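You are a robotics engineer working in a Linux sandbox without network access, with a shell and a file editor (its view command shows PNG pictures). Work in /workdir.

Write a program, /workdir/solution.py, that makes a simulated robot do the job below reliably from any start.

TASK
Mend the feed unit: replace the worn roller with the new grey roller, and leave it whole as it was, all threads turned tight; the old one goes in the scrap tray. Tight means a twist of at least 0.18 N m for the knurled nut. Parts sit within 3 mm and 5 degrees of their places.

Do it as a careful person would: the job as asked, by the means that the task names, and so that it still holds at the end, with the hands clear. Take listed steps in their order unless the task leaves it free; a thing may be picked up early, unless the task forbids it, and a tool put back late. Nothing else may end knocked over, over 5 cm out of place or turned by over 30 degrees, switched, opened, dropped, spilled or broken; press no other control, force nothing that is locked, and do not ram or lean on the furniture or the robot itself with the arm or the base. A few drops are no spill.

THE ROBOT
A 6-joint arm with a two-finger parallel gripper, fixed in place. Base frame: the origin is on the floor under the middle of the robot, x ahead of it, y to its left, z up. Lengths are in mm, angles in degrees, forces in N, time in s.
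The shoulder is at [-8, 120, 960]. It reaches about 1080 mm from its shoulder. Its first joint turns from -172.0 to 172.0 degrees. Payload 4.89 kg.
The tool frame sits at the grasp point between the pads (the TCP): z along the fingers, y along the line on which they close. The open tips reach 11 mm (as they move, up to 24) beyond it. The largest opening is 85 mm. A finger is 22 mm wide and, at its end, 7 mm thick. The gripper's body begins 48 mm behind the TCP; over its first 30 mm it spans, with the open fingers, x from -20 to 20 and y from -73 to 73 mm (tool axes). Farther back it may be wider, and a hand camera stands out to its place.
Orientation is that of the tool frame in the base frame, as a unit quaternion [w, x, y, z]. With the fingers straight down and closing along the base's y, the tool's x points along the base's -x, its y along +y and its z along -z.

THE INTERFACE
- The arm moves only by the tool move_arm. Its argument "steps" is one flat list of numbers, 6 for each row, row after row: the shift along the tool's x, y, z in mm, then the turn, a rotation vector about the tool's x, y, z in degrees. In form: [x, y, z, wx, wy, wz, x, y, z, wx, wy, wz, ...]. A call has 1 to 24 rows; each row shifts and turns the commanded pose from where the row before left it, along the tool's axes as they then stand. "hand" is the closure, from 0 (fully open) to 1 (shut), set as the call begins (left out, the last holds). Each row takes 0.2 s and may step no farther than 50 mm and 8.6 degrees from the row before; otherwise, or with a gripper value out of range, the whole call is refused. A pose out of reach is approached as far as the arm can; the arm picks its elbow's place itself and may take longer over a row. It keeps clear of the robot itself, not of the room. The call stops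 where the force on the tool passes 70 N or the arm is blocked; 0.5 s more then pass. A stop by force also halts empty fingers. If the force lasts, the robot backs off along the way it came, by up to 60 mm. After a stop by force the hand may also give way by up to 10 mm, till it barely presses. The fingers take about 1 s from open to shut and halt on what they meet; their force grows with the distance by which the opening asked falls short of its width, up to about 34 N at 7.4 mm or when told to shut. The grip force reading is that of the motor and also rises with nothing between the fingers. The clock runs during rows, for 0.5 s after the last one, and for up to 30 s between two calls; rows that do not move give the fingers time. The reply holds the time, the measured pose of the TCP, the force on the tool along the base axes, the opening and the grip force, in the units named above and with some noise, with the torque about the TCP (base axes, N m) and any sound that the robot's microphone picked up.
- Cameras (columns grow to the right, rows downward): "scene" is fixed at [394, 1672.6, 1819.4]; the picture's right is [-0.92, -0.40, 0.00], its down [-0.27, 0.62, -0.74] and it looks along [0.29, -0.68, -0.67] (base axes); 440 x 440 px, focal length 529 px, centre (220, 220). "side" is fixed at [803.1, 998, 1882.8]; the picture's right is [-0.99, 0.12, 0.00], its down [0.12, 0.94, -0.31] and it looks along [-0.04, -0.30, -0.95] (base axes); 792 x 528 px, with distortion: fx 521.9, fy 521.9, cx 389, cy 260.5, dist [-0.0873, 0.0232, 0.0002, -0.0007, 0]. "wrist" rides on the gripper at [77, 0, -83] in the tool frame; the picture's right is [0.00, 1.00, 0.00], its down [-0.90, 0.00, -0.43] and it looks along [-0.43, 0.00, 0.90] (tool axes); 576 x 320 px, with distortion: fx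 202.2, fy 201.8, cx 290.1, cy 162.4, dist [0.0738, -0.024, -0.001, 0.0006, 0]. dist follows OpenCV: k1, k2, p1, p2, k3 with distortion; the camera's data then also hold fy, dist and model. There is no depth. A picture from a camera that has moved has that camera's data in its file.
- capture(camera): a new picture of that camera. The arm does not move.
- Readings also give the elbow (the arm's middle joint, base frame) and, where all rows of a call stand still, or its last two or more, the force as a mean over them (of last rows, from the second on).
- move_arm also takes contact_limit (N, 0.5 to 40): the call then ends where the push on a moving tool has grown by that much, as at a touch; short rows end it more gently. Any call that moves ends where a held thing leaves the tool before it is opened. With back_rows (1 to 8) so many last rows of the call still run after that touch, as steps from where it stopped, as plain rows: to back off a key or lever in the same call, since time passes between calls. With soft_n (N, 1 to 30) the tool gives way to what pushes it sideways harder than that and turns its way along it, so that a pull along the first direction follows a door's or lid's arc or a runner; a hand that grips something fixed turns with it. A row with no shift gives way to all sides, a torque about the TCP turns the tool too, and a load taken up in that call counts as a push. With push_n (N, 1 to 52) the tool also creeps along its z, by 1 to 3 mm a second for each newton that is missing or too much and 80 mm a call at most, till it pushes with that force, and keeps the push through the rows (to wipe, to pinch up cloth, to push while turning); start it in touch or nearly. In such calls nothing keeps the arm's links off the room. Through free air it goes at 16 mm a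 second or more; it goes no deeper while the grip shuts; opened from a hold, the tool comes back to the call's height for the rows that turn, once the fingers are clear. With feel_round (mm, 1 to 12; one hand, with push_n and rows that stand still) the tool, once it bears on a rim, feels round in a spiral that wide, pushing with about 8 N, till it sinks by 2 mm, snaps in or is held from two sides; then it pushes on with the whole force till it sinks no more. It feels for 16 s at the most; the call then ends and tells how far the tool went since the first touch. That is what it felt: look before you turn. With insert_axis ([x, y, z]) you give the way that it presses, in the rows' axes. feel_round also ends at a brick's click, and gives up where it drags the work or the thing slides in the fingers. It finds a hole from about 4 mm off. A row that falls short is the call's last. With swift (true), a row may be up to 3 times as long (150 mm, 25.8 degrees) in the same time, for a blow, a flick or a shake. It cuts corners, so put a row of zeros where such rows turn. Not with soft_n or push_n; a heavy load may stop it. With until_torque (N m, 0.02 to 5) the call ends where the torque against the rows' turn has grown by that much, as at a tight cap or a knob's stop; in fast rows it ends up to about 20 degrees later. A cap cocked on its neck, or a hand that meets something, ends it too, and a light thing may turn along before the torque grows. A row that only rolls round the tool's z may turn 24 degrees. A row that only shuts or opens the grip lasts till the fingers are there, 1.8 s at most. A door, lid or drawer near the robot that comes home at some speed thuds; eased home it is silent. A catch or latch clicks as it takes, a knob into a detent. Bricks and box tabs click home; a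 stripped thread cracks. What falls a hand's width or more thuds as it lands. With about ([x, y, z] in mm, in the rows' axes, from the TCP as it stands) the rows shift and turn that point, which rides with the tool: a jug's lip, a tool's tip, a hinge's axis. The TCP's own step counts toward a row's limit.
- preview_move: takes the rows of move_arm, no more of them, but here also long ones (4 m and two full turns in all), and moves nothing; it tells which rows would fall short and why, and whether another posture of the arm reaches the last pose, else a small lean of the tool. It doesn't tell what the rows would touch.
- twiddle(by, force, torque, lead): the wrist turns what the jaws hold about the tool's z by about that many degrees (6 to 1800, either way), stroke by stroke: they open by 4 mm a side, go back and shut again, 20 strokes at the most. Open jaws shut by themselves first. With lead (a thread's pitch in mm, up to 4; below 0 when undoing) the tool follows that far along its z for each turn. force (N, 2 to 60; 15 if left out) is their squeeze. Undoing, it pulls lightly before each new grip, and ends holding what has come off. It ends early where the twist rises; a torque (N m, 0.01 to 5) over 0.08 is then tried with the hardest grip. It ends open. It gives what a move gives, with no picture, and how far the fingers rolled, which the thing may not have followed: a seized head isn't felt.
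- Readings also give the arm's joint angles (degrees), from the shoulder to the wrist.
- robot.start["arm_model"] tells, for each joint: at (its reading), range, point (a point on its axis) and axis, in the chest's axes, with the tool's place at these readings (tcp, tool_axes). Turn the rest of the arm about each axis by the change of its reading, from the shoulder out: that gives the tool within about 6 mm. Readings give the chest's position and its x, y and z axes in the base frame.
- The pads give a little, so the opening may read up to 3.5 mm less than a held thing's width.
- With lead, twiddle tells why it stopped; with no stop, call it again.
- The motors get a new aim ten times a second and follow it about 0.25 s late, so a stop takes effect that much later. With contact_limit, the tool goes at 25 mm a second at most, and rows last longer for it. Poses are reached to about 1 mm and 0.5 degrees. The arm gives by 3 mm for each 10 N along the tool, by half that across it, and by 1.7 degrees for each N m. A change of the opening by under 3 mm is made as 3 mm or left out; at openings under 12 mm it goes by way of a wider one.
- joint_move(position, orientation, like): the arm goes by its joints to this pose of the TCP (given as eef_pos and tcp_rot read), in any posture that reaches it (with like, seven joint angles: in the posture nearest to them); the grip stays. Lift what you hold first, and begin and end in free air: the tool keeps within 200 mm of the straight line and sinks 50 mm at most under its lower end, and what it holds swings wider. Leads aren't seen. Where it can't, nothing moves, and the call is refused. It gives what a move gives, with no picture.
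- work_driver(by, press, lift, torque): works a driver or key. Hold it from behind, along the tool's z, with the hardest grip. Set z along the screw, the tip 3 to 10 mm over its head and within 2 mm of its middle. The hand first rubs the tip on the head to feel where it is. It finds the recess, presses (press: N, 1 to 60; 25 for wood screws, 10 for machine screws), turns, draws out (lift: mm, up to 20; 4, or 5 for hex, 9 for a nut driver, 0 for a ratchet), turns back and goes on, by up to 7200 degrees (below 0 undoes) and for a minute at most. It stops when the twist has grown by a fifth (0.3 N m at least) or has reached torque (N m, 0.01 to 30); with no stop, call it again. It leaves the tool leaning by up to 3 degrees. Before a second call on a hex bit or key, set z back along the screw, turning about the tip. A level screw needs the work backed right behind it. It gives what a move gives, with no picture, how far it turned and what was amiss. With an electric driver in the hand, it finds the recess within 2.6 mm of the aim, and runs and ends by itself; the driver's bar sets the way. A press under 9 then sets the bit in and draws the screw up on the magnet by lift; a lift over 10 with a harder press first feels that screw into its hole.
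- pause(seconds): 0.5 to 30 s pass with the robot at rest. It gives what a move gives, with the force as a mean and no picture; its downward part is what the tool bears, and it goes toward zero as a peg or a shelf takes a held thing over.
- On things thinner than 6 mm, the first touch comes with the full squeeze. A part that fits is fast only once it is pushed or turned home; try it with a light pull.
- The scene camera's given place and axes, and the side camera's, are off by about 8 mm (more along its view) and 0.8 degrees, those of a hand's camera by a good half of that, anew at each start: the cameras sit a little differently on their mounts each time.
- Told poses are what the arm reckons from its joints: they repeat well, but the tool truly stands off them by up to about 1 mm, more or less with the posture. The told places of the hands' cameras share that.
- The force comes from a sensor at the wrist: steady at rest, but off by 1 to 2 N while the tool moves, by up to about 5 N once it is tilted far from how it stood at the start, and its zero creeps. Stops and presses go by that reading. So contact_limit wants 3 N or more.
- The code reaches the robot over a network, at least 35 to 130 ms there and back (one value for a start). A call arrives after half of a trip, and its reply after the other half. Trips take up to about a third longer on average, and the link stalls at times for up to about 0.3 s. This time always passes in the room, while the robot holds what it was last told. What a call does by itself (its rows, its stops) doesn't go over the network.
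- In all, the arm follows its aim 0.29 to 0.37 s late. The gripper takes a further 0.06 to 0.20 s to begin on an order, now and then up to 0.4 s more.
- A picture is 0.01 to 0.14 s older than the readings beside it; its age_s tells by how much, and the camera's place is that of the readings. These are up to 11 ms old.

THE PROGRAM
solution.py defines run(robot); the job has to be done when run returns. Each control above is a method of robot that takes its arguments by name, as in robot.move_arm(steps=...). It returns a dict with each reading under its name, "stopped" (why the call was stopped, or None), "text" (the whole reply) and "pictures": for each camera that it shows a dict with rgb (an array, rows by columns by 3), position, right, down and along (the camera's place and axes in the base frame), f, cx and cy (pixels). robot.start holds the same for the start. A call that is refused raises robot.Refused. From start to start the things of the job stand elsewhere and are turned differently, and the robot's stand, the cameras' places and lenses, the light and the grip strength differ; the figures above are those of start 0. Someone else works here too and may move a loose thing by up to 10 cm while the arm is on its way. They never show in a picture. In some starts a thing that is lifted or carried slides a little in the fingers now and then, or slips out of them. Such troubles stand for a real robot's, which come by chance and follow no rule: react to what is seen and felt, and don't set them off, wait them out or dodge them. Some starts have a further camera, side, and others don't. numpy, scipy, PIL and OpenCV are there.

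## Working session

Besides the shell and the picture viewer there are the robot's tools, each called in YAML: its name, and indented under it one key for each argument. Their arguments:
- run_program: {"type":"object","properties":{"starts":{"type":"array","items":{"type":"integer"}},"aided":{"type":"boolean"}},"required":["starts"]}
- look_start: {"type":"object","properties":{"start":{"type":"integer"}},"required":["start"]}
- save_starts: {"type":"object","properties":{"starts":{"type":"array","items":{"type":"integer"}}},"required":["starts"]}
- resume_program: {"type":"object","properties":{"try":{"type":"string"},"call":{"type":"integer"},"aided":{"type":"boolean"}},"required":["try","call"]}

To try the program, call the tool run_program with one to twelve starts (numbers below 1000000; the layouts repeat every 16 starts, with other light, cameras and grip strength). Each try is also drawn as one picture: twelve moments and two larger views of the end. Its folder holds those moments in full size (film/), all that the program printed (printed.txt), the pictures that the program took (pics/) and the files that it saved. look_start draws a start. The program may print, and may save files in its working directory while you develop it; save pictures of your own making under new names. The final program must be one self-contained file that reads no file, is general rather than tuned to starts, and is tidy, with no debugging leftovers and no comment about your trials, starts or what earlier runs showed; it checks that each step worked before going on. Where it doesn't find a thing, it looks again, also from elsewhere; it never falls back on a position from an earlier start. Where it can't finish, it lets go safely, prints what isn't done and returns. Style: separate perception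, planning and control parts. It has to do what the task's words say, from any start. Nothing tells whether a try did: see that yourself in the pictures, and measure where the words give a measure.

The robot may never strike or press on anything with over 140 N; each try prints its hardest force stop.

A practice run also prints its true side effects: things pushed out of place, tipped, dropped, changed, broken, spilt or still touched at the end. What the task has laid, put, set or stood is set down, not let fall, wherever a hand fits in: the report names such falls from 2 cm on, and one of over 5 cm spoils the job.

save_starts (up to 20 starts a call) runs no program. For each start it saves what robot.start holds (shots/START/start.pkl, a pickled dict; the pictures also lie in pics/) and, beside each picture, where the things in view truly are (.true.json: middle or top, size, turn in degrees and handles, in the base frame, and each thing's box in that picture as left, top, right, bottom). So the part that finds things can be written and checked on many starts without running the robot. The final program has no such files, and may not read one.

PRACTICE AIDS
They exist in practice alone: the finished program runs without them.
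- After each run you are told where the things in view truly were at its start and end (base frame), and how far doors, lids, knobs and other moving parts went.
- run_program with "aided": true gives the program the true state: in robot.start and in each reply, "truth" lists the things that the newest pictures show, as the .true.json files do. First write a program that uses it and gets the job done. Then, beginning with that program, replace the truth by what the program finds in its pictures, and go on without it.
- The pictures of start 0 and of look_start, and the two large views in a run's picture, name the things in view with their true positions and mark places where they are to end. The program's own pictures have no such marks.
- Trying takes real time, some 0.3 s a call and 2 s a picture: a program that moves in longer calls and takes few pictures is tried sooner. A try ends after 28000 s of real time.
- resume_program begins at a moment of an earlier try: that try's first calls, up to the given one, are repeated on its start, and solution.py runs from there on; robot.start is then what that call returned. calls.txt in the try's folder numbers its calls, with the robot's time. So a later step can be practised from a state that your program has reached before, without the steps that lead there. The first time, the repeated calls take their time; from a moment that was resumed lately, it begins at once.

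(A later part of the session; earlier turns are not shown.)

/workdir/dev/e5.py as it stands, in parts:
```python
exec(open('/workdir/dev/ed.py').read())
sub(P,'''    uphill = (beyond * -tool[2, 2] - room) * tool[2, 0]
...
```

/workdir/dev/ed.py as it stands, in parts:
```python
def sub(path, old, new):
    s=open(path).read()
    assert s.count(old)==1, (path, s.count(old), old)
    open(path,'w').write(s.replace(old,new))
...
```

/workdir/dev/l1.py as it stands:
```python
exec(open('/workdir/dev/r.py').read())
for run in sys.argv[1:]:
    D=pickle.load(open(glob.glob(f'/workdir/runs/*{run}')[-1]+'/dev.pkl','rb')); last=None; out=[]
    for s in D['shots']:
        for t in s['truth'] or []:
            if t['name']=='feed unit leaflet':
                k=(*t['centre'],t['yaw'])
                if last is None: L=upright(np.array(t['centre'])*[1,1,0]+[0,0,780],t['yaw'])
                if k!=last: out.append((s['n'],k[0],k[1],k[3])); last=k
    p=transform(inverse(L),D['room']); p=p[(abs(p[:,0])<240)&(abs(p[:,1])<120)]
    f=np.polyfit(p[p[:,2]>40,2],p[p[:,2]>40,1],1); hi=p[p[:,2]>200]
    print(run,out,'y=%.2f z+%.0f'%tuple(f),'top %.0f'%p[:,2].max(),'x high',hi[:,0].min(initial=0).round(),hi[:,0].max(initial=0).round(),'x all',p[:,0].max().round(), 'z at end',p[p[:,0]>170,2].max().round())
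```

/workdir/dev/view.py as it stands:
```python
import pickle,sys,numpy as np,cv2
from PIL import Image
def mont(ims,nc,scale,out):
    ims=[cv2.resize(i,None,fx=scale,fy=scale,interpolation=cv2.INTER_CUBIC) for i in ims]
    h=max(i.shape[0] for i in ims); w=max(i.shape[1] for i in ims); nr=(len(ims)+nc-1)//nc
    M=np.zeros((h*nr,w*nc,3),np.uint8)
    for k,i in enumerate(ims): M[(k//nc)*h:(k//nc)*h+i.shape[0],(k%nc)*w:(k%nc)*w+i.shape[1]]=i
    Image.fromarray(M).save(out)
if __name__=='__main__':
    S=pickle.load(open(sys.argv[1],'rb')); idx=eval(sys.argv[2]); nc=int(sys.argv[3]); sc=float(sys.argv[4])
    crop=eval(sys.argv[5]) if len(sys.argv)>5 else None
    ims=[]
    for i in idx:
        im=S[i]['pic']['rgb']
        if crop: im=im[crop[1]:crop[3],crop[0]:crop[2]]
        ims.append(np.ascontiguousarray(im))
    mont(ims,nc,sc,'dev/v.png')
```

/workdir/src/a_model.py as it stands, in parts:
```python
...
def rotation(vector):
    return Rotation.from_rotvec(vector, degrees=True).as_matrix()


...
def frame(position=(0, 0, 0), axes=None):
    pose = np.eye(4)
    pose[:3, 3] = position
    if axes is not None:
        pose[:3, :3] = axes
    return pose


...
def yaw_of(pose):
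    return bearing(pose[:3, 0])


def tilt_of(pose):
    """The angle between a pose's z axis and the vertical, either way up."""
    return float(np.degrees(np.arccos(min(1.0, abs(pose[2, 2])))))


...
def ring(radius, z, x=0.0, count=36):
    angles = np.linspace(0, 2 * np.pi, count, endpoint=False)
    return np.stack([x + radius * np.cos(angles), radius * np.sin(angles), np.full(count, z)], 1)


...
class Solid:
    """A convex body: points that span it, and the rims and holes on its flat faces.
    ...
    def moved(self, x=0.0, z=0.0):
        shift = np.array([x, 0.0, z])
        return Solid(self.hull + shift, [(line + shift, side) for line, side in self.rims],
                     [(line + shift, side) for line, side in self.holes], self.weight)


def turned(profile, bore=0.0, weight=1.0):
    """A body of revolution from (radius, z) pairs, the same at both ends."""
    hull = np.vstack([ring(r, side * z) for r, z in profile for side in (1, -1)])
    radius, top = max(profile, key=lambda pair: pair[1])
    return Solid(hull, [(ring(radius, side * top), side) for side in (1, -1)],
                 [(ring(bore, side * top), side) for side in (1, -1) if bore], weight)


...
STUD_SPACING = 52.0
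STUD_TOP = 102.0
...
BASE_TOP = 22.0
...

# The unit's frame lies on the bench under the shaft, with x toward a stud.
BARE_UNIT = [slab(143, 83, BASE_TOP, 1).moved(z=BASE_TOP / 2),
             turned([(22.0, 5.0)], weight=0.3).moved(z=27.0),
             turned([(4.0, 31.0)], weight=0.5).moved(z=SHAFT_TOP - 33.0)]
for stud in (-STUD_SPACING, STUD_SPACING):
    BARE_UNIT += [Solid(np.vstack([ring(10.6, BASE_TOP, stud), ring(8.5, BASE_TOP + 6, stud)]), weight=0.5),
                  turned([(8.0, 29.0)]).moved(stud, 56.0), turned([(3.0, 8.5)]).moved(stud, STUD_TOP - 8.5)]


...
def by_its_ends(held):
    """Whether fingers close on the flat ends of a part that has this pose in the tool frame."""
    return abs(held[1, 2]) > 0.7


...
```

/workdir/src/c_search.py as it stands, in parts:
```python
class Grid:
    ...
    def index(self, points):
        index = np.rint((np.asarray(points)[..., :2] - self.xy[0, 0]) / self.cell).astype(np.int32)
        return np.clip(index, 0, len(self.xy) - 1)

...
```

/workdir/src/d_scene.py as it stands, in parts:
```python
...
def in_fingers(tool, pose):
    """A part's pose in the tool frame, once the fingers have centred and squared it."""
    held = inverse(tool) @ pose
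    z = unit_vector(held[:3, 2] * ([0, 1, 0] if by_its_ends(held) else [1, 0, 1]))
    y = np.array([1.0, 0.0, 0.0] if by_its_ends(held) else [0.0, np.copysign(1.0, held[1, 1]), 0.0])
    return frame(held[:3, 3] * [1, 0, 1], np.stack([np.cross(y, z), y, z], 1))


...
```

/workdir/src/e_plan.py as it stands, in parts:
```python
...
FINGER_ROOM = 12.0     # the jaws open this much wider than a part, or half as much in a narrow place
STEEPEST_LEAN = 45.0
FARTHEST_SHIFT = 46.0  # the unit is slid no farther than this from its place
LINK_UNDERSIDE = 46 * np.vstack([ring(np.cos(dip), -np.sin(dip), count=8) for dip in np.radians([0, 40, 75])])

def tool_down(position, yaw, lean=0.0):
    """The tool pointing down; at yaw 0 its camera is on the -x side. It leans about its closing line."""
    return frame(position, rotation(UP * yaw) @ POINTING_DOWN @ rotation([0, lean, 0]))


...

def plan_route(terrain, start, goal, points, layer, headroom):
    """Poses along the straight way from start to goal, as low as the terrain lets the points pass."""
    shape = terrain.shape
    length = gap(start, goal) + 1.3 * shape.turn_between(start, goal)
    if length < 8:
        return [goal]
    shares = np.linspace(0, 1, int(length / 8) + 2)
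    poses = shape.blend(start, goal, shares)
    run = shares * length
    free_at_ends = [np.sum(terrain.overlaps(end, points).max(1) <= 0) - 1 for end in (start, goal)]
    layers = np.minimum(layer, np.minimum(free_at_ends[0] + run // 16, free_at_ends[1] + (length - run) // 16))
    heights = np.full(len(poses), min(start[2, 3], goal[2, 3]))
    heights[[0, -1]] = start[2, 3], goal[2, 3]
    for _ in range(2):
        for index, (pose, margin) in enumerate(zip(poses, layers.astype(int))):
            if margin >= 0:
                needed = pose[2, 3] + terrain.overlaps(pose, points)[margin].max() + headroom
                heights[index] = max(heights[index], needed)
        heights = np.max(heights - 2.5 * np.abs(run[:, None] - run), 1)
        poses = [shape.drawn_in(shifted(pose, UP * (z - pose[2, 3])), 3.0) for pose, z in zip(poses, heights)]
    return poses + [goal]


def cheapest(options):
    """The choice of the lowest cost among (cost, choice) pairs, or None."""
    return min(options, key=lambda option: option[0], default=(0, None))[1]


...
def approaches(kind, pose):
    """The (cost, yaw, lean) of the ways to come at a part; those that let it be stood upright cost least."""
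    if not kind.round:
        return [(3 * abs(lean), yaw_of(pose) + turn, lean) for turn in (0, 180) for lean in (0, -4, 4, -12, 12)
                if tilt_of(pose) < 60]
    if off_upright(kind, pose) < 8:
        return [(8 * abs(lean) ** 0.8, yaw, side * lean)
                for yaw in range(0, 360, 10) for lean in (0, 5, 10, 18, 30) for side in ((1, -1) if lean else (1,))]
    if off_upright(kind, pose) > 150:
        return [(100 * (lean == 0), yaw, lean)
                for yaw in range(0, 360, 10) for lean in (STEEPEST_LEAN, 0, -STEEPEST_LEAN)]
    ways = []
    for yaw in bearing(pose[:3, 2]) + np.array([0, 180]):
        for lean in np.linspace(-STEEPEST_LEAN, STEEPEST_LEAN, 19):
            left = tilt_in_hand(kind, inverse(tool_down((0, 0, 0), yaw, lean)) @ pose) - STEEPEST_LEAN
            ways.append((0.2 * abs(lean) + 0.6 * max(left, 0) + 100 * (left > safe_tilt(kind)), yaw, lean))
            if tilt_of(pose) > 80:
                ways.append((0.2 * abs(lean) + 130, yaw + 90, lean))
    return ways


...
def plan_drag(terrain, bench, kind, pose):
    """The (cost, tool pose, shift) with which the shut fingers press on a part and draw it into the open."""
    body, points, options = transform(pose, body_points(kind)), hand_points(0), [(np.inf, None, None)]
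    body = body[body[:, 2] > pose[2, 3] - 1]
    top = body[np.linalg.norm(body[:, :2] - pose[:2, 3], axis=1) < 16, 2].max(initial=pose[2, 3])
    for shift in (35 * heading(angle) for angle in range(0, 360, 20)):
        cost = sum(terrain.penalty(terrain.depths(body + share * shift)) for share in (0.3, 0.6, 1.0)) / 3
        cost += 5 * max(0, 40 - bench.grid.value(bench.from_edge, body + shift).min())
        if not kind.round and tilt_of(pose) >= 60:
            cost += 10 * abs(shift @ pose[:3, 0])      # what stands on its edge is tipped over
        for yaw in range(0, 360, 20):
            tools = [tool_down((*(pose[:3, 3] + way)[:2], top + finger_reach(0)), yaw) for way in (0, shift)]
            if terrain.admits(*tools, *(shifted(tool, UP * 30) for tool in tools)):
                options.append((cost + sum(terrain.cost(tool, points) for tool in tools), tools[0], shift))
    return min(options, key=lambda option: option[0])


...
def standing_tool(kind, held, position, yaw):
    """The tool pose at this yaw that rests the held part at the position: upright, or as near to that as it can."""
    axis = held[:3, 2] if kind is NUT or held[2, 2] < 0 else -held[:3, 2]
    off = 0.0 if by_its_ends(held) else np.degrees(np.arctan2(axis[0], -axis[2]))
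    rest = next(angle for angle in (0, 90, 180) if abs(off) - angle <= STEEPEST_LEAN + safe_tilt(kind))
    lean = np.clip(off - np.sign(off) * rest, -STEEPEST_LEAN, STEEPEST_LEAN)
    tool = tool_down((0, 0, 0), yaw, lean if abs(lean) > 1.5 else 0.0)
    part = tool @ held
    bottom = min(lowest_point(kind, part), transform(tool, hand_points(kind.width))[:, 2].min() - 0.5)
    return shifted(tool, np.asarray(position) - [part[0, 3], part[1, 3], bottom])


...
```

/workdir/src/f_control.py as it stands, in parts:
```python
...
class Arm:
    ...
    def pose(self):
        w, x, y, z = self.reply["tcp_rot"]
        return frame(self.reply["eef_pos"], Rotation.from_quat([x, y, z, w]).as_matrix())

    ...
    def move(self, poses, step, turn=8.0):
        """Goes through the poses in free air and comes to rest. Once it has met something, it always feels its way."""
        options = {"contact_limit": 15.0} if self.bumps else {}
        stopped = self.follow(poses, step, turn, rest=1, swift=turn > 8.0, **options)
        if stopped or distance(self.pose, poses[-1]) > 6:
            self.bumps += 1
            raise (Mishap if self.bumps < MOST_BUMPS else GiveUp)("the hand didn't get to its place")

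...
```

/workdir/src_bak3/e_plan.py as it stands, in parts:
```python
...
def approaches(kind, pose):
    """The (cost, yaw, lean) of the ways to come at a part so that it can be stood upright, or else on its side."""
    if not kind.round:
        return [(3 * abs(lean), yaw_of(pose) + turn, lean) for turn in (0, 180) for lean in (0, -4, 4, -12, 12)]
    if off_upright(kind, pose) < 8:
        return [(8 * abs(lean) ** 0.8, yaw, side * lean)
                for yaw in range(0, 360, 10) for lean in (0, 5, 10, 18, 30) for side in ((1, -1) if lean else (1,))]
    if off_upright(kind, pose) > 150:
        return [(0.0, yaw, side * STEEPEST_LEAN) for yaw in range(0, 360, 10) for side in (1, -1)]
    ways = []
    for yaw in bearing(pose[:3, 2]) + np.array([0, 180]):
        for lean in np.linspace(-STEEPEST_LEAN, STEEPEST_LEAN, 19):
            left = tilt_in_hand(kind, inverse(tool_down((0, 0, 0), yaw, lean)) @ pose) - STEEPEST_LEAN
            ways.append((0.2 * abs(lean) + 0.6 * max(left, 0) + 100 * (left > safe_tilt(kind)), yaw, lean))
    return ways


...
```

```bash
cd /workdir; cat src/f_control.py; cat dev/stress.py
```

```text
# ======================================================================================
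# Control
# ======================================================================================

MOST_BUMPS = 4


class Mishap(Exception):
    """A step went wrong in a way that another attempt may put right."""


class GiveUp(Exception):
    """The job can't be finished."""


class Arm:
    """Moves the tool to poses in the base frame and keeps track of the commanded one."""

    def __init__(self, robot, shape):
        self.robot, self.shape, self.reply = robot, shape, robot.start
        self.aim = self.pose
        self.eye = transform(inverse(self.pose), robot.start["pictures"]["wrist"]["position"])
        self.mount = np.zeros(6)
        self.width_held = None
        self.unloaded = np.zeros(6)
        self.shut = False
        self.bumps = 0

    @property
    def pose(self):
        w, x, y, z = self.reply["tcp_rot"]
        return frame(self.reply["eef_pos"], Rotation.from_quat([x, y, z, w]).as_matrix())

    @property
    def opening(self):
        return self.reply["opening"]

    @property
    def yaw(self):
        return self.shape.split(self.pose)[0]

    @property
    def push(self):
        """The level force on the tool, beyond what it was before the fingers shut."""
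        return (self.reply["force"] - self.unloaded[:3]) * [1, 1, 0]

    @property
    def twist(self):
        """The torque that resists turning clockwise as seen from above."""
        return self.reply["moment"][2] - self.unloaded[5]

    def call(self, rows, **options):
        """Runs up to 24 rows. Returns why they were stopped, or None."""
        try:
            self.reply = self.robot.move_arm(steps=[float(value) for row in rows for value in row], **options)
        except self.robot.Refused as refusal:
            raise Mishap(f"a move was refused ({refusal})") from refusal
        start = self.aim
        for row in rows:
            self.aim = self.aim @ frame(row[:3], rotation(row[3:]))
        stopped = self.reply["stopped"]
        if stopped and "row's line" in stopped:
            way = unit_vector(self.aim[:3, 3] - start[:3, 3])
            self.aim = shifted(start, way * (way @ (self.pose[:3, 3] - start[:3, 3])))
        elif stopped:
            self.aim = self.pose
        if distance(self.pose, self.aim) > 8 or angle_between(self.pose, self.aim) > 4:
            self.aim = self.pose
        if self.width_held and (self.opening < self.width_held - 7 or "left the tool" in (stopped or "")):
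            self.width_held = None
            raise Mishap("it slipped out of the fingers")
        return stopped

    def follow(self, poses, step, turn=8.0, rest=0, **options):
        """Goes through the poses, by at most `step` and `turn` a row. Returns why it was stopped, or None."""
        poses = [self.aim] + list(poses)
        run = np.cumsum([0] + [max(distance(a, b) / step, self.shape.turn_between(a, b) / turn, 1e-6)
                               for a, b in zip(poses, poses[1:])])
        rows, reached = [], self.aim
        for at in np.linspace(0, run[-1], int(np.ceil(run[-1])) + 1)[1:]:
            piece = min(np.searchsorted(run, at), len(run) - 1) - 1
            share = (at - run[piece]) / (run[piece + 1] - run[piece])
            change = inverse(reached) @ self.shape.blend(poses[piece], poses[piece + 1], [share])[0]
            rows.append(np.round(np.append(change[:3, 3], rotation_vector(change[:3, :3])), 1))
            reached = reached @ frame(rows[-1][:3], rotation(rows[-1][3:]))
        rows += [np.zeros(6)] * rest
        for first in range(0, len(rows), 24):
            stopped = self.call(rows[first:first + 24], **options)
            if stopped:
                return stopped
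        return None

    def move(self, poses, step, turn=8.0):
        """Goes through the poses in free air and comes to rest. Once it has met something, it always feels its way."""
        options = {"contact_limit": 15.0} if self.bumps else {}
        stopped = self.follow(poses, step, turn, rest=1, swift=turn > 8.0, **options)
        if stopped or distance(self.pose, poses[-1]) > 6:
            self.bumps += 1
            raise (Mishap if self.bumps < MOST_BUMPS else GiveUp)("the hand didn't get to its place")

    def settle(self, goal):
        """Takes out what the arm's measured pose still lacks, sideways and in angle."""
        for _ in range(2):
            askew = angle_between(self.pose, goal) > 0.45
            if gap(self.pose, goal) < 0.55 and not askew:
                break
            self.aim = frame(np.append(self.pose[:2, 3], self.aim[2, 3]), (self.pose if askew else self.aim)[:3, :3])
            self.follow([shifted(goal, UP * (self.aim[2, 3] - goal[2, 3]))], 5.0)

    def feel_to(self, goal, step, limit=5.0):
        """Goes straight to the pose unless it meets something. Returns whether it did meet something."""
        return self.follow([goal], step, contact_limit=limit) is not None

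    def feel_round(self, radius):
        """Presses down and circles till a held part finds its peg. Returns whether it was felt to."""
        stopped = self.call([np.zeros(6)] * 2, push_n=10, feel_round=radius)
        self.aim = self.pose
        return "it sank" in (stopped or "")

    def drag(self, shift):
        """Presses down on what is under the fingers and draws it along by this shift."""
        self.call([np.zeros(6)] * 2, push_n=8)
        self.aim = self.pose
        self.follow([shifted(self.aim, shift)], 3.0, push_n=8, contact_limit=15.0)
        self.aim = self.pose

    def roll(self, angle, advance=0.0, turn=22.5, **options):
        """Turns the tool clockwise, as seen from above, while it goes down by `advance`."""
        shares = np.linspace(0, 1, int(np.ceil(abs(angle) / turn)) + 1)
        rows = np.diff(np.round(np.outer(shares, [0, 0, advance, 0, 0, angle]), 1), axis=0)
        return self.call(rows, **options)

    def open_to(self, width):
        self.width_held, self.shut = None, False
        if abs(self.opening - width) > 1.0:
            self.call([np.zeros(6)], hand=float(np.clip(1 - width / 85, 0, 1)))

    def close(self):
        self.width_held, self.shut = None, True
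        self.unloaded = np.append(self.reply["force"], self.reply["moment"])
        self.call([np.zeros(6)], hand=1.0)

    def grip(self, width):
        """Shuts the fingers. Returns whether they hold something of about this width."""
        self.close()
        if abs(self.opening - width + 0.7) < 3.0:
            self.width_held = self.opening
        return self.width_held is not None

    def look(self):
        """A view whose place is reckoned from the tool's, so that what it shows agrees with where the tool goes."""
        picture = self.robot.capture(camera="wrist")["pictures"]["wrist"]
        return View(dict(picture, position=transform(self.pose, self.eye)), self.pose, self.opening, self.mount)

# ---------------------------------------------------------------- development: let parts fall on purpose
_travel = Worker.travel
def _travel2(self, goal):
    st = _STATE.setdefault('stress', dict(rng=np.random.default_rng(int(abs(self.robot.start['eef_pos'][0]) * 10 + time.time()) % 2 ** 31), n=0, count={}))
    if self.load and gap(self.arm.aim, goal) > 40 and st['n'] < 4 and st['rng'].random() < STRESS_P * (0.5 if 'roller' in self.load.kind.name else 1):
        st['n'] += 1
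        arm = self.arm
        points = np.vstack([hand_points(arm.opening), transform(self.held, body_points(self.load.kind))])
        poses = plan_route(self.terrain(), arm.aim, goal, points, 2, 16)
        k = int(st['rng'].integers(1, len(poses) - 2))
        arm.move(poses[:k], 18)
        w, arm.width_held = arm.width_held, None
        _log('!! DROP', self.load.kind.name, _p(arm.pose @ self.held), k, len(poses))
        arm.follow(poses[k:k + 5], 12, hand=1 - (w + 9) / 85)
        arm.call([np.zeros(6)], hand=1.0)
        raise Mishap('dropped on purpose')
    _travel(self, goal)
Worker.travel = _travel2
STRESS_P = 0.45
_pick = Worker.pick
def _pick2(self, part):
    st = _STATE['stress']
    if part not in st['count'] and 'roller' not in part.kind.name and st['rng'].random() < 0.25:
        _log('!! FORCED DRAG', part.kind.name); part.grips = [np.eye(4)] * 4
    st['count'][part] = 1
    return _pick(self, part)
Worker.pick = _pick2
```

```bash
cd /workdir; for s in 34 45; do grep '!!\|! search' runs/020_start$s/log.txt | cut -c1-200; done; python dev/l1.py 020_start32 020_start36; grep -c 'grip .*' runs/020_start*/log.txt; grep -h '= grip ' runs/020_*/log.txt | grep 't[4-9][0-9]\.' | cut -c1-200
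```

```text
 120  203.6     !! DROP knurled nut [650.5 533.1 904.8 y122.6 t0.1] 3 14
 198  461.9   ! search GiveUp('the knurled nut was not found')
 132  228.1     !! DROP knurled nut [652.8 594.5 876.2 y131.0 t0.2] 9 19
 210  504.9   ! search GiveUp('the knurled nut was not found')
020_start32 [(6, 359.0, 768.0, -47.0)] y=0.60 z+-108 top 276 x high -150.0 214.0 x all 214.0 z at end 276.0
020_start36 [(4, 339.0, 680.0, -46.0)] y=0.61 z+-109 top 282 x high -105.0 215.0 x all 234.0 z at end 282.0
runs/020_start32/log.txt:21
runs/020_start34/log.txt:1
runs/020_start36/log.txt:27
runs/020_start37/log.txt:25
runs/020_start40/log.txt:22
runs/020_start41/log.txt:25
runs/020_start45/log.txt:1
runs/020_start47/log.txt:29
 413  687.5     = grip knurled nut was [5.5 -0.0 22.5 y180.0 t45.1] now [5.5 -0.0 22.5 y180.0 t45.1] err [1.9 0.8 0.2] yaw 133.0 tilt 180 0.30/80
 441  743.4     = grip knurled nut was [0.1 -0.0 18.4 y0.0 t50.0] now [-2.7 0.0 20.7 y-0.0 t50.0] err [ 3.  -2.4  0.1] yaw 46.0 tilt 90 0.47/45
 440  786.2     = grip knurled nut was [5.5 -0.0 21.7 y180.0 t44.9] now [5.7 -0.1 21.5 y-180.0 t44.9] err [0.5 0.3 0.1] yaw -166.0 tilt 180 0.37/68
 466  850.0     = grip knurled nut was [-0.2 0.0 15.1 y180.0 t75.1] now [-0.3 0.0 15.1 y180.0 t75.1] err [ 0.4 -0.1  0. ] yaw 11.0 tilt 90 0.54/43
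```

```bash
cd /workdir; ls dev; cat build.sh; cat dev/r.py; cat dev/log.py 2>/dev/null | head -120
```

```text
base.py
e1.py
e2.py
e3.py
e4.py
e5.py
ed.py
ev.sh
h1.py
h2.py
h3.py
h4.py
k1.py
k2.py
k3.py
k4.py
k5.py
l1.py
lg.sh
m1.py
m_scene_0.png
m_side_0.png
m_side_12.png
m_side_4.png
m_side_8.png
m_wrist_0.png
m_wrist_9.png
mont.py
p1.py
p2.py
p3.py
r.py
s1.py
s2.py
s3.py
s4.py
s4.txt
s5.py
s6.py
s7.py
stress.py
summ.py
t.py
t1.py
t2.py
t3.py
t4.py
t5.py
tail.py
undef.py
v.png
v1.png
view.py
#!/bin/sh
cd /workdir
case "$1" in
 final) cat src/[a-z]_*.py > solution.py;;
 stress) cat src/[a-z]_*.py dev/tail.py dev/stress.py > solution.py;;
 *) cat src/[a-z]_*.py dev/tail.py > solution.py;;
esac
python -m py_compile solution.py && wc -l solution.py
exec(open('/workdir/dev/t.py').read())
from PIL import Image
def shots(run):
    run=glob.glob(f'/workdir/runs/*{run}')[-1] if not run.startswith('/') else run
    D=pickle.load(open(run+'/dev.pkl','rb')); V={}
    files=sorted(glob.glob(run+'/pics/*_wrist.png'),key=lambda f:int(f.split('/')[-1].split('_')[0]))[1:]
    for s,f in zip(D['shots'],files):
        pic=dict(s['pic']); pic['rgb']=np.array(Image.open(f).convert('RGB'))
        v=View(pic,tool_of(s['reading']),s['reading']['opening'],s['mount'].copy()); v.rgb=pic['rgb']; v.tag=s['tag']; v.truth=s['truth']; v.s=s; v.n=s['n']; V[s['n']]=v
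    L=list(V.values())
    if 'tied' not in D['shots'][0]['pic']:
        x=np.linalg.lstsq(np.vstack([np.hstack([v.tool[:3,:3],np.eye(3)[:,:2]]) for v in L]),np.concatenate([v.told[:3,3]-v.tool[:3,3] for v in L]),rcond=None)[0]
        D['d']=np.append(x[3:],0)
        for v in L: v.told[:3,3]-=D['d']
    return D,V
def scene_at(D,v):
    sc=Scene(); sc.unit=v.s['unit']; sc.room=D['room']
    for p,(f,l,P,u) in zip(sc.parts+[sc.tray],v.s['parts']): p.fitted,p.lost,p.pose,p.undone=f,l,P,u
    if D['map']:
        m=BenchMap.__new__(BenchMap); m.grid=Grid(D['map']['xy'][0]+480,480,3.0); m.from_clutter,m.from_edge,m.from_bare=D['map']['c'],D['map']['e'],D['map']['b']; sc.map=m
    return sc
```

```bash
cd /workdir; cp -r src src_bak4; cat dev/tail.py; cat dev/ed.py; cat dev/t.py
```

```text
# ---------------------------------------------------------------- development logging
import pickle, time, traceback, functools
np.set_printoptions(suppress=True, precision=1, linewidth=200)
_LOG = open('log.txt', 'w'); _SHOTS = []; _STATE = {'t': 0, 'n': 0, 'truth': {}, 'depth': 0, 'tags': []}
def _log(*a):
    print('%4d %6.1f' % (_STATE['n'], _STATE['t']), ' ' * _STATE['depth'], *a, file=_LOG, flush=True)
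def _p(P):
    if P is None: return 'None'
    return '[%.1f %.1f %.1f y%.1f t%.1f]' % (*P[:3, 3], yaw_of(P), tilt_of(P))
class _Proxy:
    def __init__(s, r): s.r = r; s.start = r.start; s.Refused = r.Refused; s.last = r.start
    def move_arm(s, **k):
        r = s.last = s.r.move_arm(**k); _STATE['n'] += 1; _STATE['t'] = r['time']
        o = {a: (round(b, 2) if isinstance(b, float) else b) for a, b in k.items() if a != 'steps'}
        heard = [l for l in r['text'].split('\n') if 'heard' in l]
        w, x, y, z = r['tcp_rot']; P = frame(r['eef_pos'], Rotation.from_quat([x, y, z, w]).as_matrix())
        _log('.', len(k['steps']) // 6, o or '', r['eef_pos'], 'y%.0f t%.1f' % (bearing(-P[:3, 0]), tilt_of(P)), 'F', r['force'], 'Mz', r['moment'][2], 'o', r['opening'], (r['stopped'] or '').replace('stopped in row','S').replace('the force on the tool changed by as much as was asked','contact')[:60], *heard)
        return r
    def capture(s, camera):
        r = s.r.capture(camera=camera); _STATE['n'] += 1
        t = r.get('truth'); t = t['things'] if isinstance(t, dict) else t
        _STATE['truth'] = t or []
        pic = {k: v for k, v in r['pictures'][camera].items() if k != 'rgb'}
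        j = _STATE['job']; sc = j.scene; pic['position'] = transform(j.arm.pose, j.arm.eye); pic['tied'] = True
        _SHOTS.append(dict(n=_STATE['n'], tag='/'.join(_STATE['tags']), pic=pic, truth=t, mount=j.arm.mount.copy(), unit=sc.unit, held=j.held if j.load else None,
                           parts=[(p.fitted, p.lost, p.pose, p.undone) for p in sc.parts + [sc.tray]], load=sc.parts.index(j.load) if j.load else None,
                           reading={k: v for k, v in s.last.items() if k not in ('pictures', 'truth', 'arm_model')}))
        return r
def _err(name, P):
    c = [x for x in _STATE['truth'] if x['name'] == name and 'centre' in x]
    if not c or P is None: return ''
    x = min(c, key=lambda x: np.linalg.norm(np.array(x['centre']) - P[:3, 3]))
    return 'err %s yaw %s tilt %s' % (P[:3, 3] - x['centre'], x.get('yaw'), x.get('tilt'))
def _trace(cls, name, after=None):
    f = getattr(cls, name)
    @functools.wraps(f)
    def g(s, *a, **k):
        d = ' '.join(x.kind.name + (str(x.stud) if x.stud else '') for x in a if isinstance(x, Part))
        if not after: _log('>', name, d)
        _STATE['depth'] += 1; _STATE['tags'].append(name); t0 = time.process_time()
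        try: r = f(s, *a, **k)
        except Exception as e:
            _log('!', name, repr(e)); raise
        finally: _STATE['depth'] -= 1; _STATE['tags'].pop()
        if after: _log('=', name, d, after(s, r, *a), 'cpu %.1f' % (time.process_time() - t0))
        return r
    setattr(cls, name, g)
_es = edge_support
def edge_support(*a):
    r = _es(*a); _STATE.setdefault('sup', []).append('%.2f/%d' % r); return r
def _sup():
    L = _STATE.get('sup', []); _STATE['sup'] = []; return ' '.join(L[-8:])
for _c in (Worker, Job):
    for _n, _f in list(vars(_c).items()):
        if callable(_f) and _n not in ('__init__', 'terrain', 'look', 'next_step', 'calibrate', 'check_load', 'work', 'take_up', 'stroke', 'regrip', 'left_to_do', 'close_on', 'sight', 'sight_unit'): _trace(_c, _n)
_trace(Worker, 'calibrate', lambda s, r, *a: '%s %s %s %s' % (_p(s.scene.unit), np.round(s.arm.mount, 2).tolist(), _err('feed unit', shifted(s.scene.unit, UP * 51)), _sup()))
_trace(Scene, 'track_unit', lambda s, r, *a: '%s %s %s %s' % (r, _p(s.unit), _err('feed unit', shifted(s.unit, UP * 51)), _sup()))
_trace(Scene, 'track', lambda s, r, v, p: '%s %s %s %s' % (r, _p(p.pose), _err(p.kind.name, p.pose), _sup()))
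_trace(Scene, 'is_seated', lambda s, r, v, p, *a: '%s %s %s' % (r, _err(p.kind.name, s.seat(p)), _sup()))
_trace(Scene, 'candidates', lambda s, r, v, p, *a: '%s %s' % ([('%.2f' % a, _p(b), _err(p.kind.name, b)) for a, b in r[:3]], _sup()[:0]))
_trace(Scene, 'examine', lambda s, r, v, p, *a: '%.2f %s up %.0f %s %s' % (r[0], _p(r[1]), off_upright(p.kind, r[1]), _err(p.kind.name, r[1]), _sup()))
_pg = plan_grip
def plan_grip(*a):
    t0 = time.process_time(); r = _pg(*a); _log('= plan_grip %.0f' % r[0], _p(r[1]), r[2], 'cpu %.1f' % (time.process_time() - t0)); return r
_th = track_held
def track_held(view, kind, held):
    r = _th(view, kind, held); _log('= held', kind.name, 'was', _p(held), 'now', _p(r[1]), _err(kind.name, view.tool @ r[1]), '%.2f' % r[0], _sup()[:0]); return r
_mh = measure_held
def measure_held(view, kind, held):
    r = _mh(view, kind, held); _log('= grip', kind.name, 'was', _p(held), 'now', _p(r), _err(kind.name, view.tool @ r), _sup()); return r
_init = Worker.__init__
def _init2(s, robot): _init(s, robot); _STATE['job'] = s
Worker.__init__ = _init2
_run = run
def run(robot):
    t0 = time.time()
    try: _run(_Proxy(robot))
    except Exception: print(traceback.format_exc()[-900:])
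    j = _STATE['job']; m = j.scene.map
    pickle.dump(dict(shots=_SHOTS, room=j.scene.room, start={k: v for k, v in robot.start.items() if k != 'pictures'},
                     map=m and dict(xy=m.grid.xy[[0, -1], [0, -1]], c=m.from_clutter.astype(np.float32), e=m.from_edge.astype(np.float32), b=m.from_bare.astype(np.float32))), open('dev.pkl', 'wb'))
    print('sim %.0f real %.0f cpu %.0f calls %d' % (_STATE['t'], time.time() - t0, time.process_time(), _STATE['n']))
def sub(path, old, new):
    s=open(path).read()
    assert s.count(old)==1, (path, s.count(old), old)
    open(path,'w').write(s.replace(old,new))
def between(path, a, b, new):
    s=open(path).read()
    i=s.index(a); j=s.index(b,i+1)
    open(path,'w').write(s[:i]+new+s[j:])
A,V,C,R,S,P,F,J=['/workdir/src/'+n+'.py' for n in 'a_model b_view c_search d_room d_scene e_plan f_control g_job'.split()]
import pickle,sys,glob,time,numpy as np,cv2
np.set_printoptions(suppress=True,precision=2,linewidth=170)
sys.path.insert(0,'/workdir/dev')
from view import mont
for f in sorted(glob.glob('/workdir/src/[a-z]_*.py')): exec(compile(open(f).read(),f,'exec'))
def tool_of(r):
    q=r['tcp_rot']; return frame(r['eef_pos'],Rotation.from_quat([q[1],q[2],q[3],q[0]]).as_matrix())
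def load(run,mount=None):
    S=pickle.load(open(f'/workdir/runs/{run}/shots.pkl','rb')); mount=np.zeros(6) if mount is None else mount; V=[]
    for s in S:
        if s['pic']['rgb'].shape[0]!=320: V.append(None); continue
        if 'reading' in s: v=View(s['pic'],tool_of(s['reading']),s['reading']['opening'],mount)
        else:
            p=s['pic']; cam=frame(p['position'],np.stack([p['right'],p['down'],p['along']],1))
            v=View(p,cam@inverse(frame([78.1,0,-83.8],np.array([[0,1,0],[-.903,0,-.43],[-.43,0,.903]]).T)),36,mount)
        v.tag=s['tag']; v.rgb=s['pic']['rgb']; t=s.get('truth'); v.truth=(t['things'] if isinstance(t,dict) else t); V.append(v)
    return V
def truth(V,name):
    for v in V:
        if v is not None and v.truth:
            for x in v.truth:
                if x['name']==name and 'centre' in x: return x
def overlay(v,items,sc=4,half=110,c=None):
    if c is None: c=v.project(transform(items[0][1],np.vstack([s.hull for s in items[0][0]]).mean(0)))
    M=np.array([[sc,0,sc*(half-c[0])],[0,sc,sc*(half-c[1])]])
    im=cv2.warpAffine((v.rgb*(0.6+0.4*v.free[...,None])).astype(np.uint8),M,(int(2*half*sc),)*2,flags=cv2.INTER_CUBIC)
    for solids,pose in items:
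        e=visible_edges(v,solids,pose); at=v.project(transform(pose,e.points))
        for p,h in zip(at,e.is_hole):
            q=(p-c+half)*sc; cv2.circle(im,(int(q[0]*16),int(q[1]*16)),14,(0,255,0) if h else (255,0,0),-1,cv2.LINE_AA,4)
    return im
import copy
def residuals(views,solids,pose,acc,names=None):
    for v in views:
        for i,s in enumerate(solids):
            for sort in ('outline','rim','hole'):
                def only(rims,holes):
                    L=[Solid(t.hull,[],[],0) for t in solids]; L[i]=Solid(s.hull,s.rims if rims else [],s.holes if holes else [],1); return visible_edges(v,L,pose)
                e=only(sort=='rim',sort=='hole'); k={'outline':e.weights==1,'rim':e.weights==0.5,'hole':e.weights==2}[sort]
                if k.sum()<3: continue
                e=Edges(e.points[k],e.normals[k],e.weights[k],e.is_hole[k]); W=transform(pose,e.points)
                o,c=nearest_edge(v,v.project(W),e,2.0); d=transform(inverse(v.pose()),W)[:,2]/202
                acc.setdefault((names[i] if names else i,sort),[]).append(np.stack([o*d,c],1))
def show(acc):
    for k,L in acc.items():
        a=np.vstack(L); o=np.argsort(a[:,0]); cw=np.cumsum(a[o,1])/a[:,1].sum(); q=[a[o,0][np.searchsorted(cw,p)] for p in (.25,.5,.75)]
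        print(k,len(a),'clar %.2f'%a[:,1].mean(),np.round(q,2))
```

```bash
cd /workdir; cat > /tmp/e.py <<'EOF'
exec(open('/workdir/dev/ed.py').read())
sub(P,'''        return [(3 * abs(lean), yaw_of(pose) + turn, lean) for turn in (0, 180) for lean in (0, -4, 4, -12, 12)
                if tilt_of(pose) < 60]
''','''        return [(3 * abs(lean), yaw_of(pose) + turn, lean) for turn in (0, 180) for lean in (0, -4, 4, -12, 12)]
''')
sub(P,'''        if not kind.round and tilt_of(pose) >= 60:
            cost += 10 * abs(shift @ pose[:3, 0])      # what stands on its edge is tipped over
''','')
sub(P,'''    tool = tool_down((0, 0, 0), yaw, lean if abs(lean) > 1.5 else 0.0)
    part = tool @ held
''','''    tool = tool_down((0, 0, 0), yaw, lean if abs(lean) > 1.5 else 0.0)
    if by_its_ends(held) and not kind.round:
        tool = tool @ frame(axes=rotation([LAYING_TILT, 0, 0]))
    part = tool @ held
''')
sub(P,'''STEEPEST_LEAN = 45.0
''','''STEEPEST_LEAN = 45.0
LAYING_TILT = 35.0     # a flat part on its edge that is let go with this tilt comes to lie on its face
''')
sub(S,'''    y = np.array([1.0, 0.0, 0.0] if by_its_ends(held) else''','''    y = np.array([0.0, 0.0, 1.0] if by_its_ends(held) else''')
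sub(A,'''for stud in (-STUD_SPACING, STUD_SPACING):
    BARE_UNIT += [Solid(np.vstack([ring(10.6, BASE_TOP, stud), ring(8.5, BASE_TOP + 6, stud)]), weight=0.5),
                  turned([(8.0, 29.0)]).moved(stud, 56.0), turned([(3.0, 8.5)]).moved(stud, STUD_TOP - 8.5)]
''','''BARE_UNIT += [solid.moved(x) for x in (-STUD_SPACING, STUD_SPACING) for solid in PILLAR]
''')
sub(A,'''# The unit's frame lies''','''PILLAR = [Solid(np.vstack([ring(10.6, BASE_TOP), ring(8.5, BASE_TOP + 6)]), weight=0.5),
          turned([(8.0, 29.0)]).moved(z=56.0), turned([(3.0, 8.5)]).moved(z=STUD_TOP - 8.5)]
# The unit's frame lies''')
s=open(P).read()
i=s.index('def plan_route'); j=s.index('def cheapest')
import re
s=s[:i]+re.sub(r'\brun\b','along',s[i:j])+s[j:]
open(P,'w').write(s)
s=open(F).read()
i=s.index('    def follow'); j=s.index('    def move(')
s=s[:i]+re.sub(r'\brun\b','along',s[i:j])+s[j:]
open(F,'w').write(s)
EOF
python /tmp/e.py; grep -n '\bfield\b' src/*.py; grep -n 'along' src/e_plan.py src/f_control.py; awk 'length>120' src/*.py; sed -n '340,346p' runs/020_start40/calls.txt | cut -c1-150; ls runs/020_start40
```

```text
src/a_model.py:8:from dataclasses import dataclass, field
src/a_model.py:116:    rims: list = field(default_factory=list)
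src/a_model.py:117:    holes: list = field(default_factory=list)
src/d_room.py:16:    def enlarge(field):
src/d_room.py:17:        return cv2.remap(field.astype(np.float32), fine[..., 0] / 8, fine[..., 1] / 8, cv2.INTER_LINEAR)
src/d_scene.py:13:    misses: list = field(default_factory=list)     # where it was looked for in vain
src/d_scene.py:14:    grips: list = field(default_factory=list)      # the tool poses tried on it since it was last held
src/e_plan.py:167:    """Poses along the straight way from start to goal, as low as the terrain lets the points pass."""
src/e_plan.py:174:    along = shares * length
src/e_plan.py:176:    layers = np.minimum(layer, np.minimum(free_at_ends[0] + along // 16, free_at_ends[1] + (length - along) // 16))
src/e_plan.py:184:        heights = np.max(heights - 2.5 * np.abs(along[:, None] - along), 1)
src/e_plan.py:426:    """Points all along a body's level outline."""
src/e_plan.py:428:    return spread_along(outline, outline, 8.0)[0]
src/f_control.py:79:        along = np.cumsum([0] + [max(distance(a, b) / step, self.shape.turn_between(a, b) / turn, 1e-6)
src/f_control.py:82:        for at in np.linspace(0, along[-1], int(np.ceil(along[-1])) + 1)[1:]:
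src/f_control.py:83:            piece = min(np.searchsorted(along, at), len(along) - 1) - 1
src/f_control.py:84:            share = (at - along[piece]) / (along[piece + 1] - along[piece])
src/f_control.py:123:        """Presses down on what is under the fingers and draws it along by this shift."""
340 576.9 s move_arm
341 576.9 s capture
342 579.7 s move_arm
343 579.7 s capture
344 585.7 s move_arm
345 587.8 s move_arm
346 590.7 s move_arm
calls.txt
dev.pkl
film
film.png
log.txt
pics
printed.txt
solution.py
```

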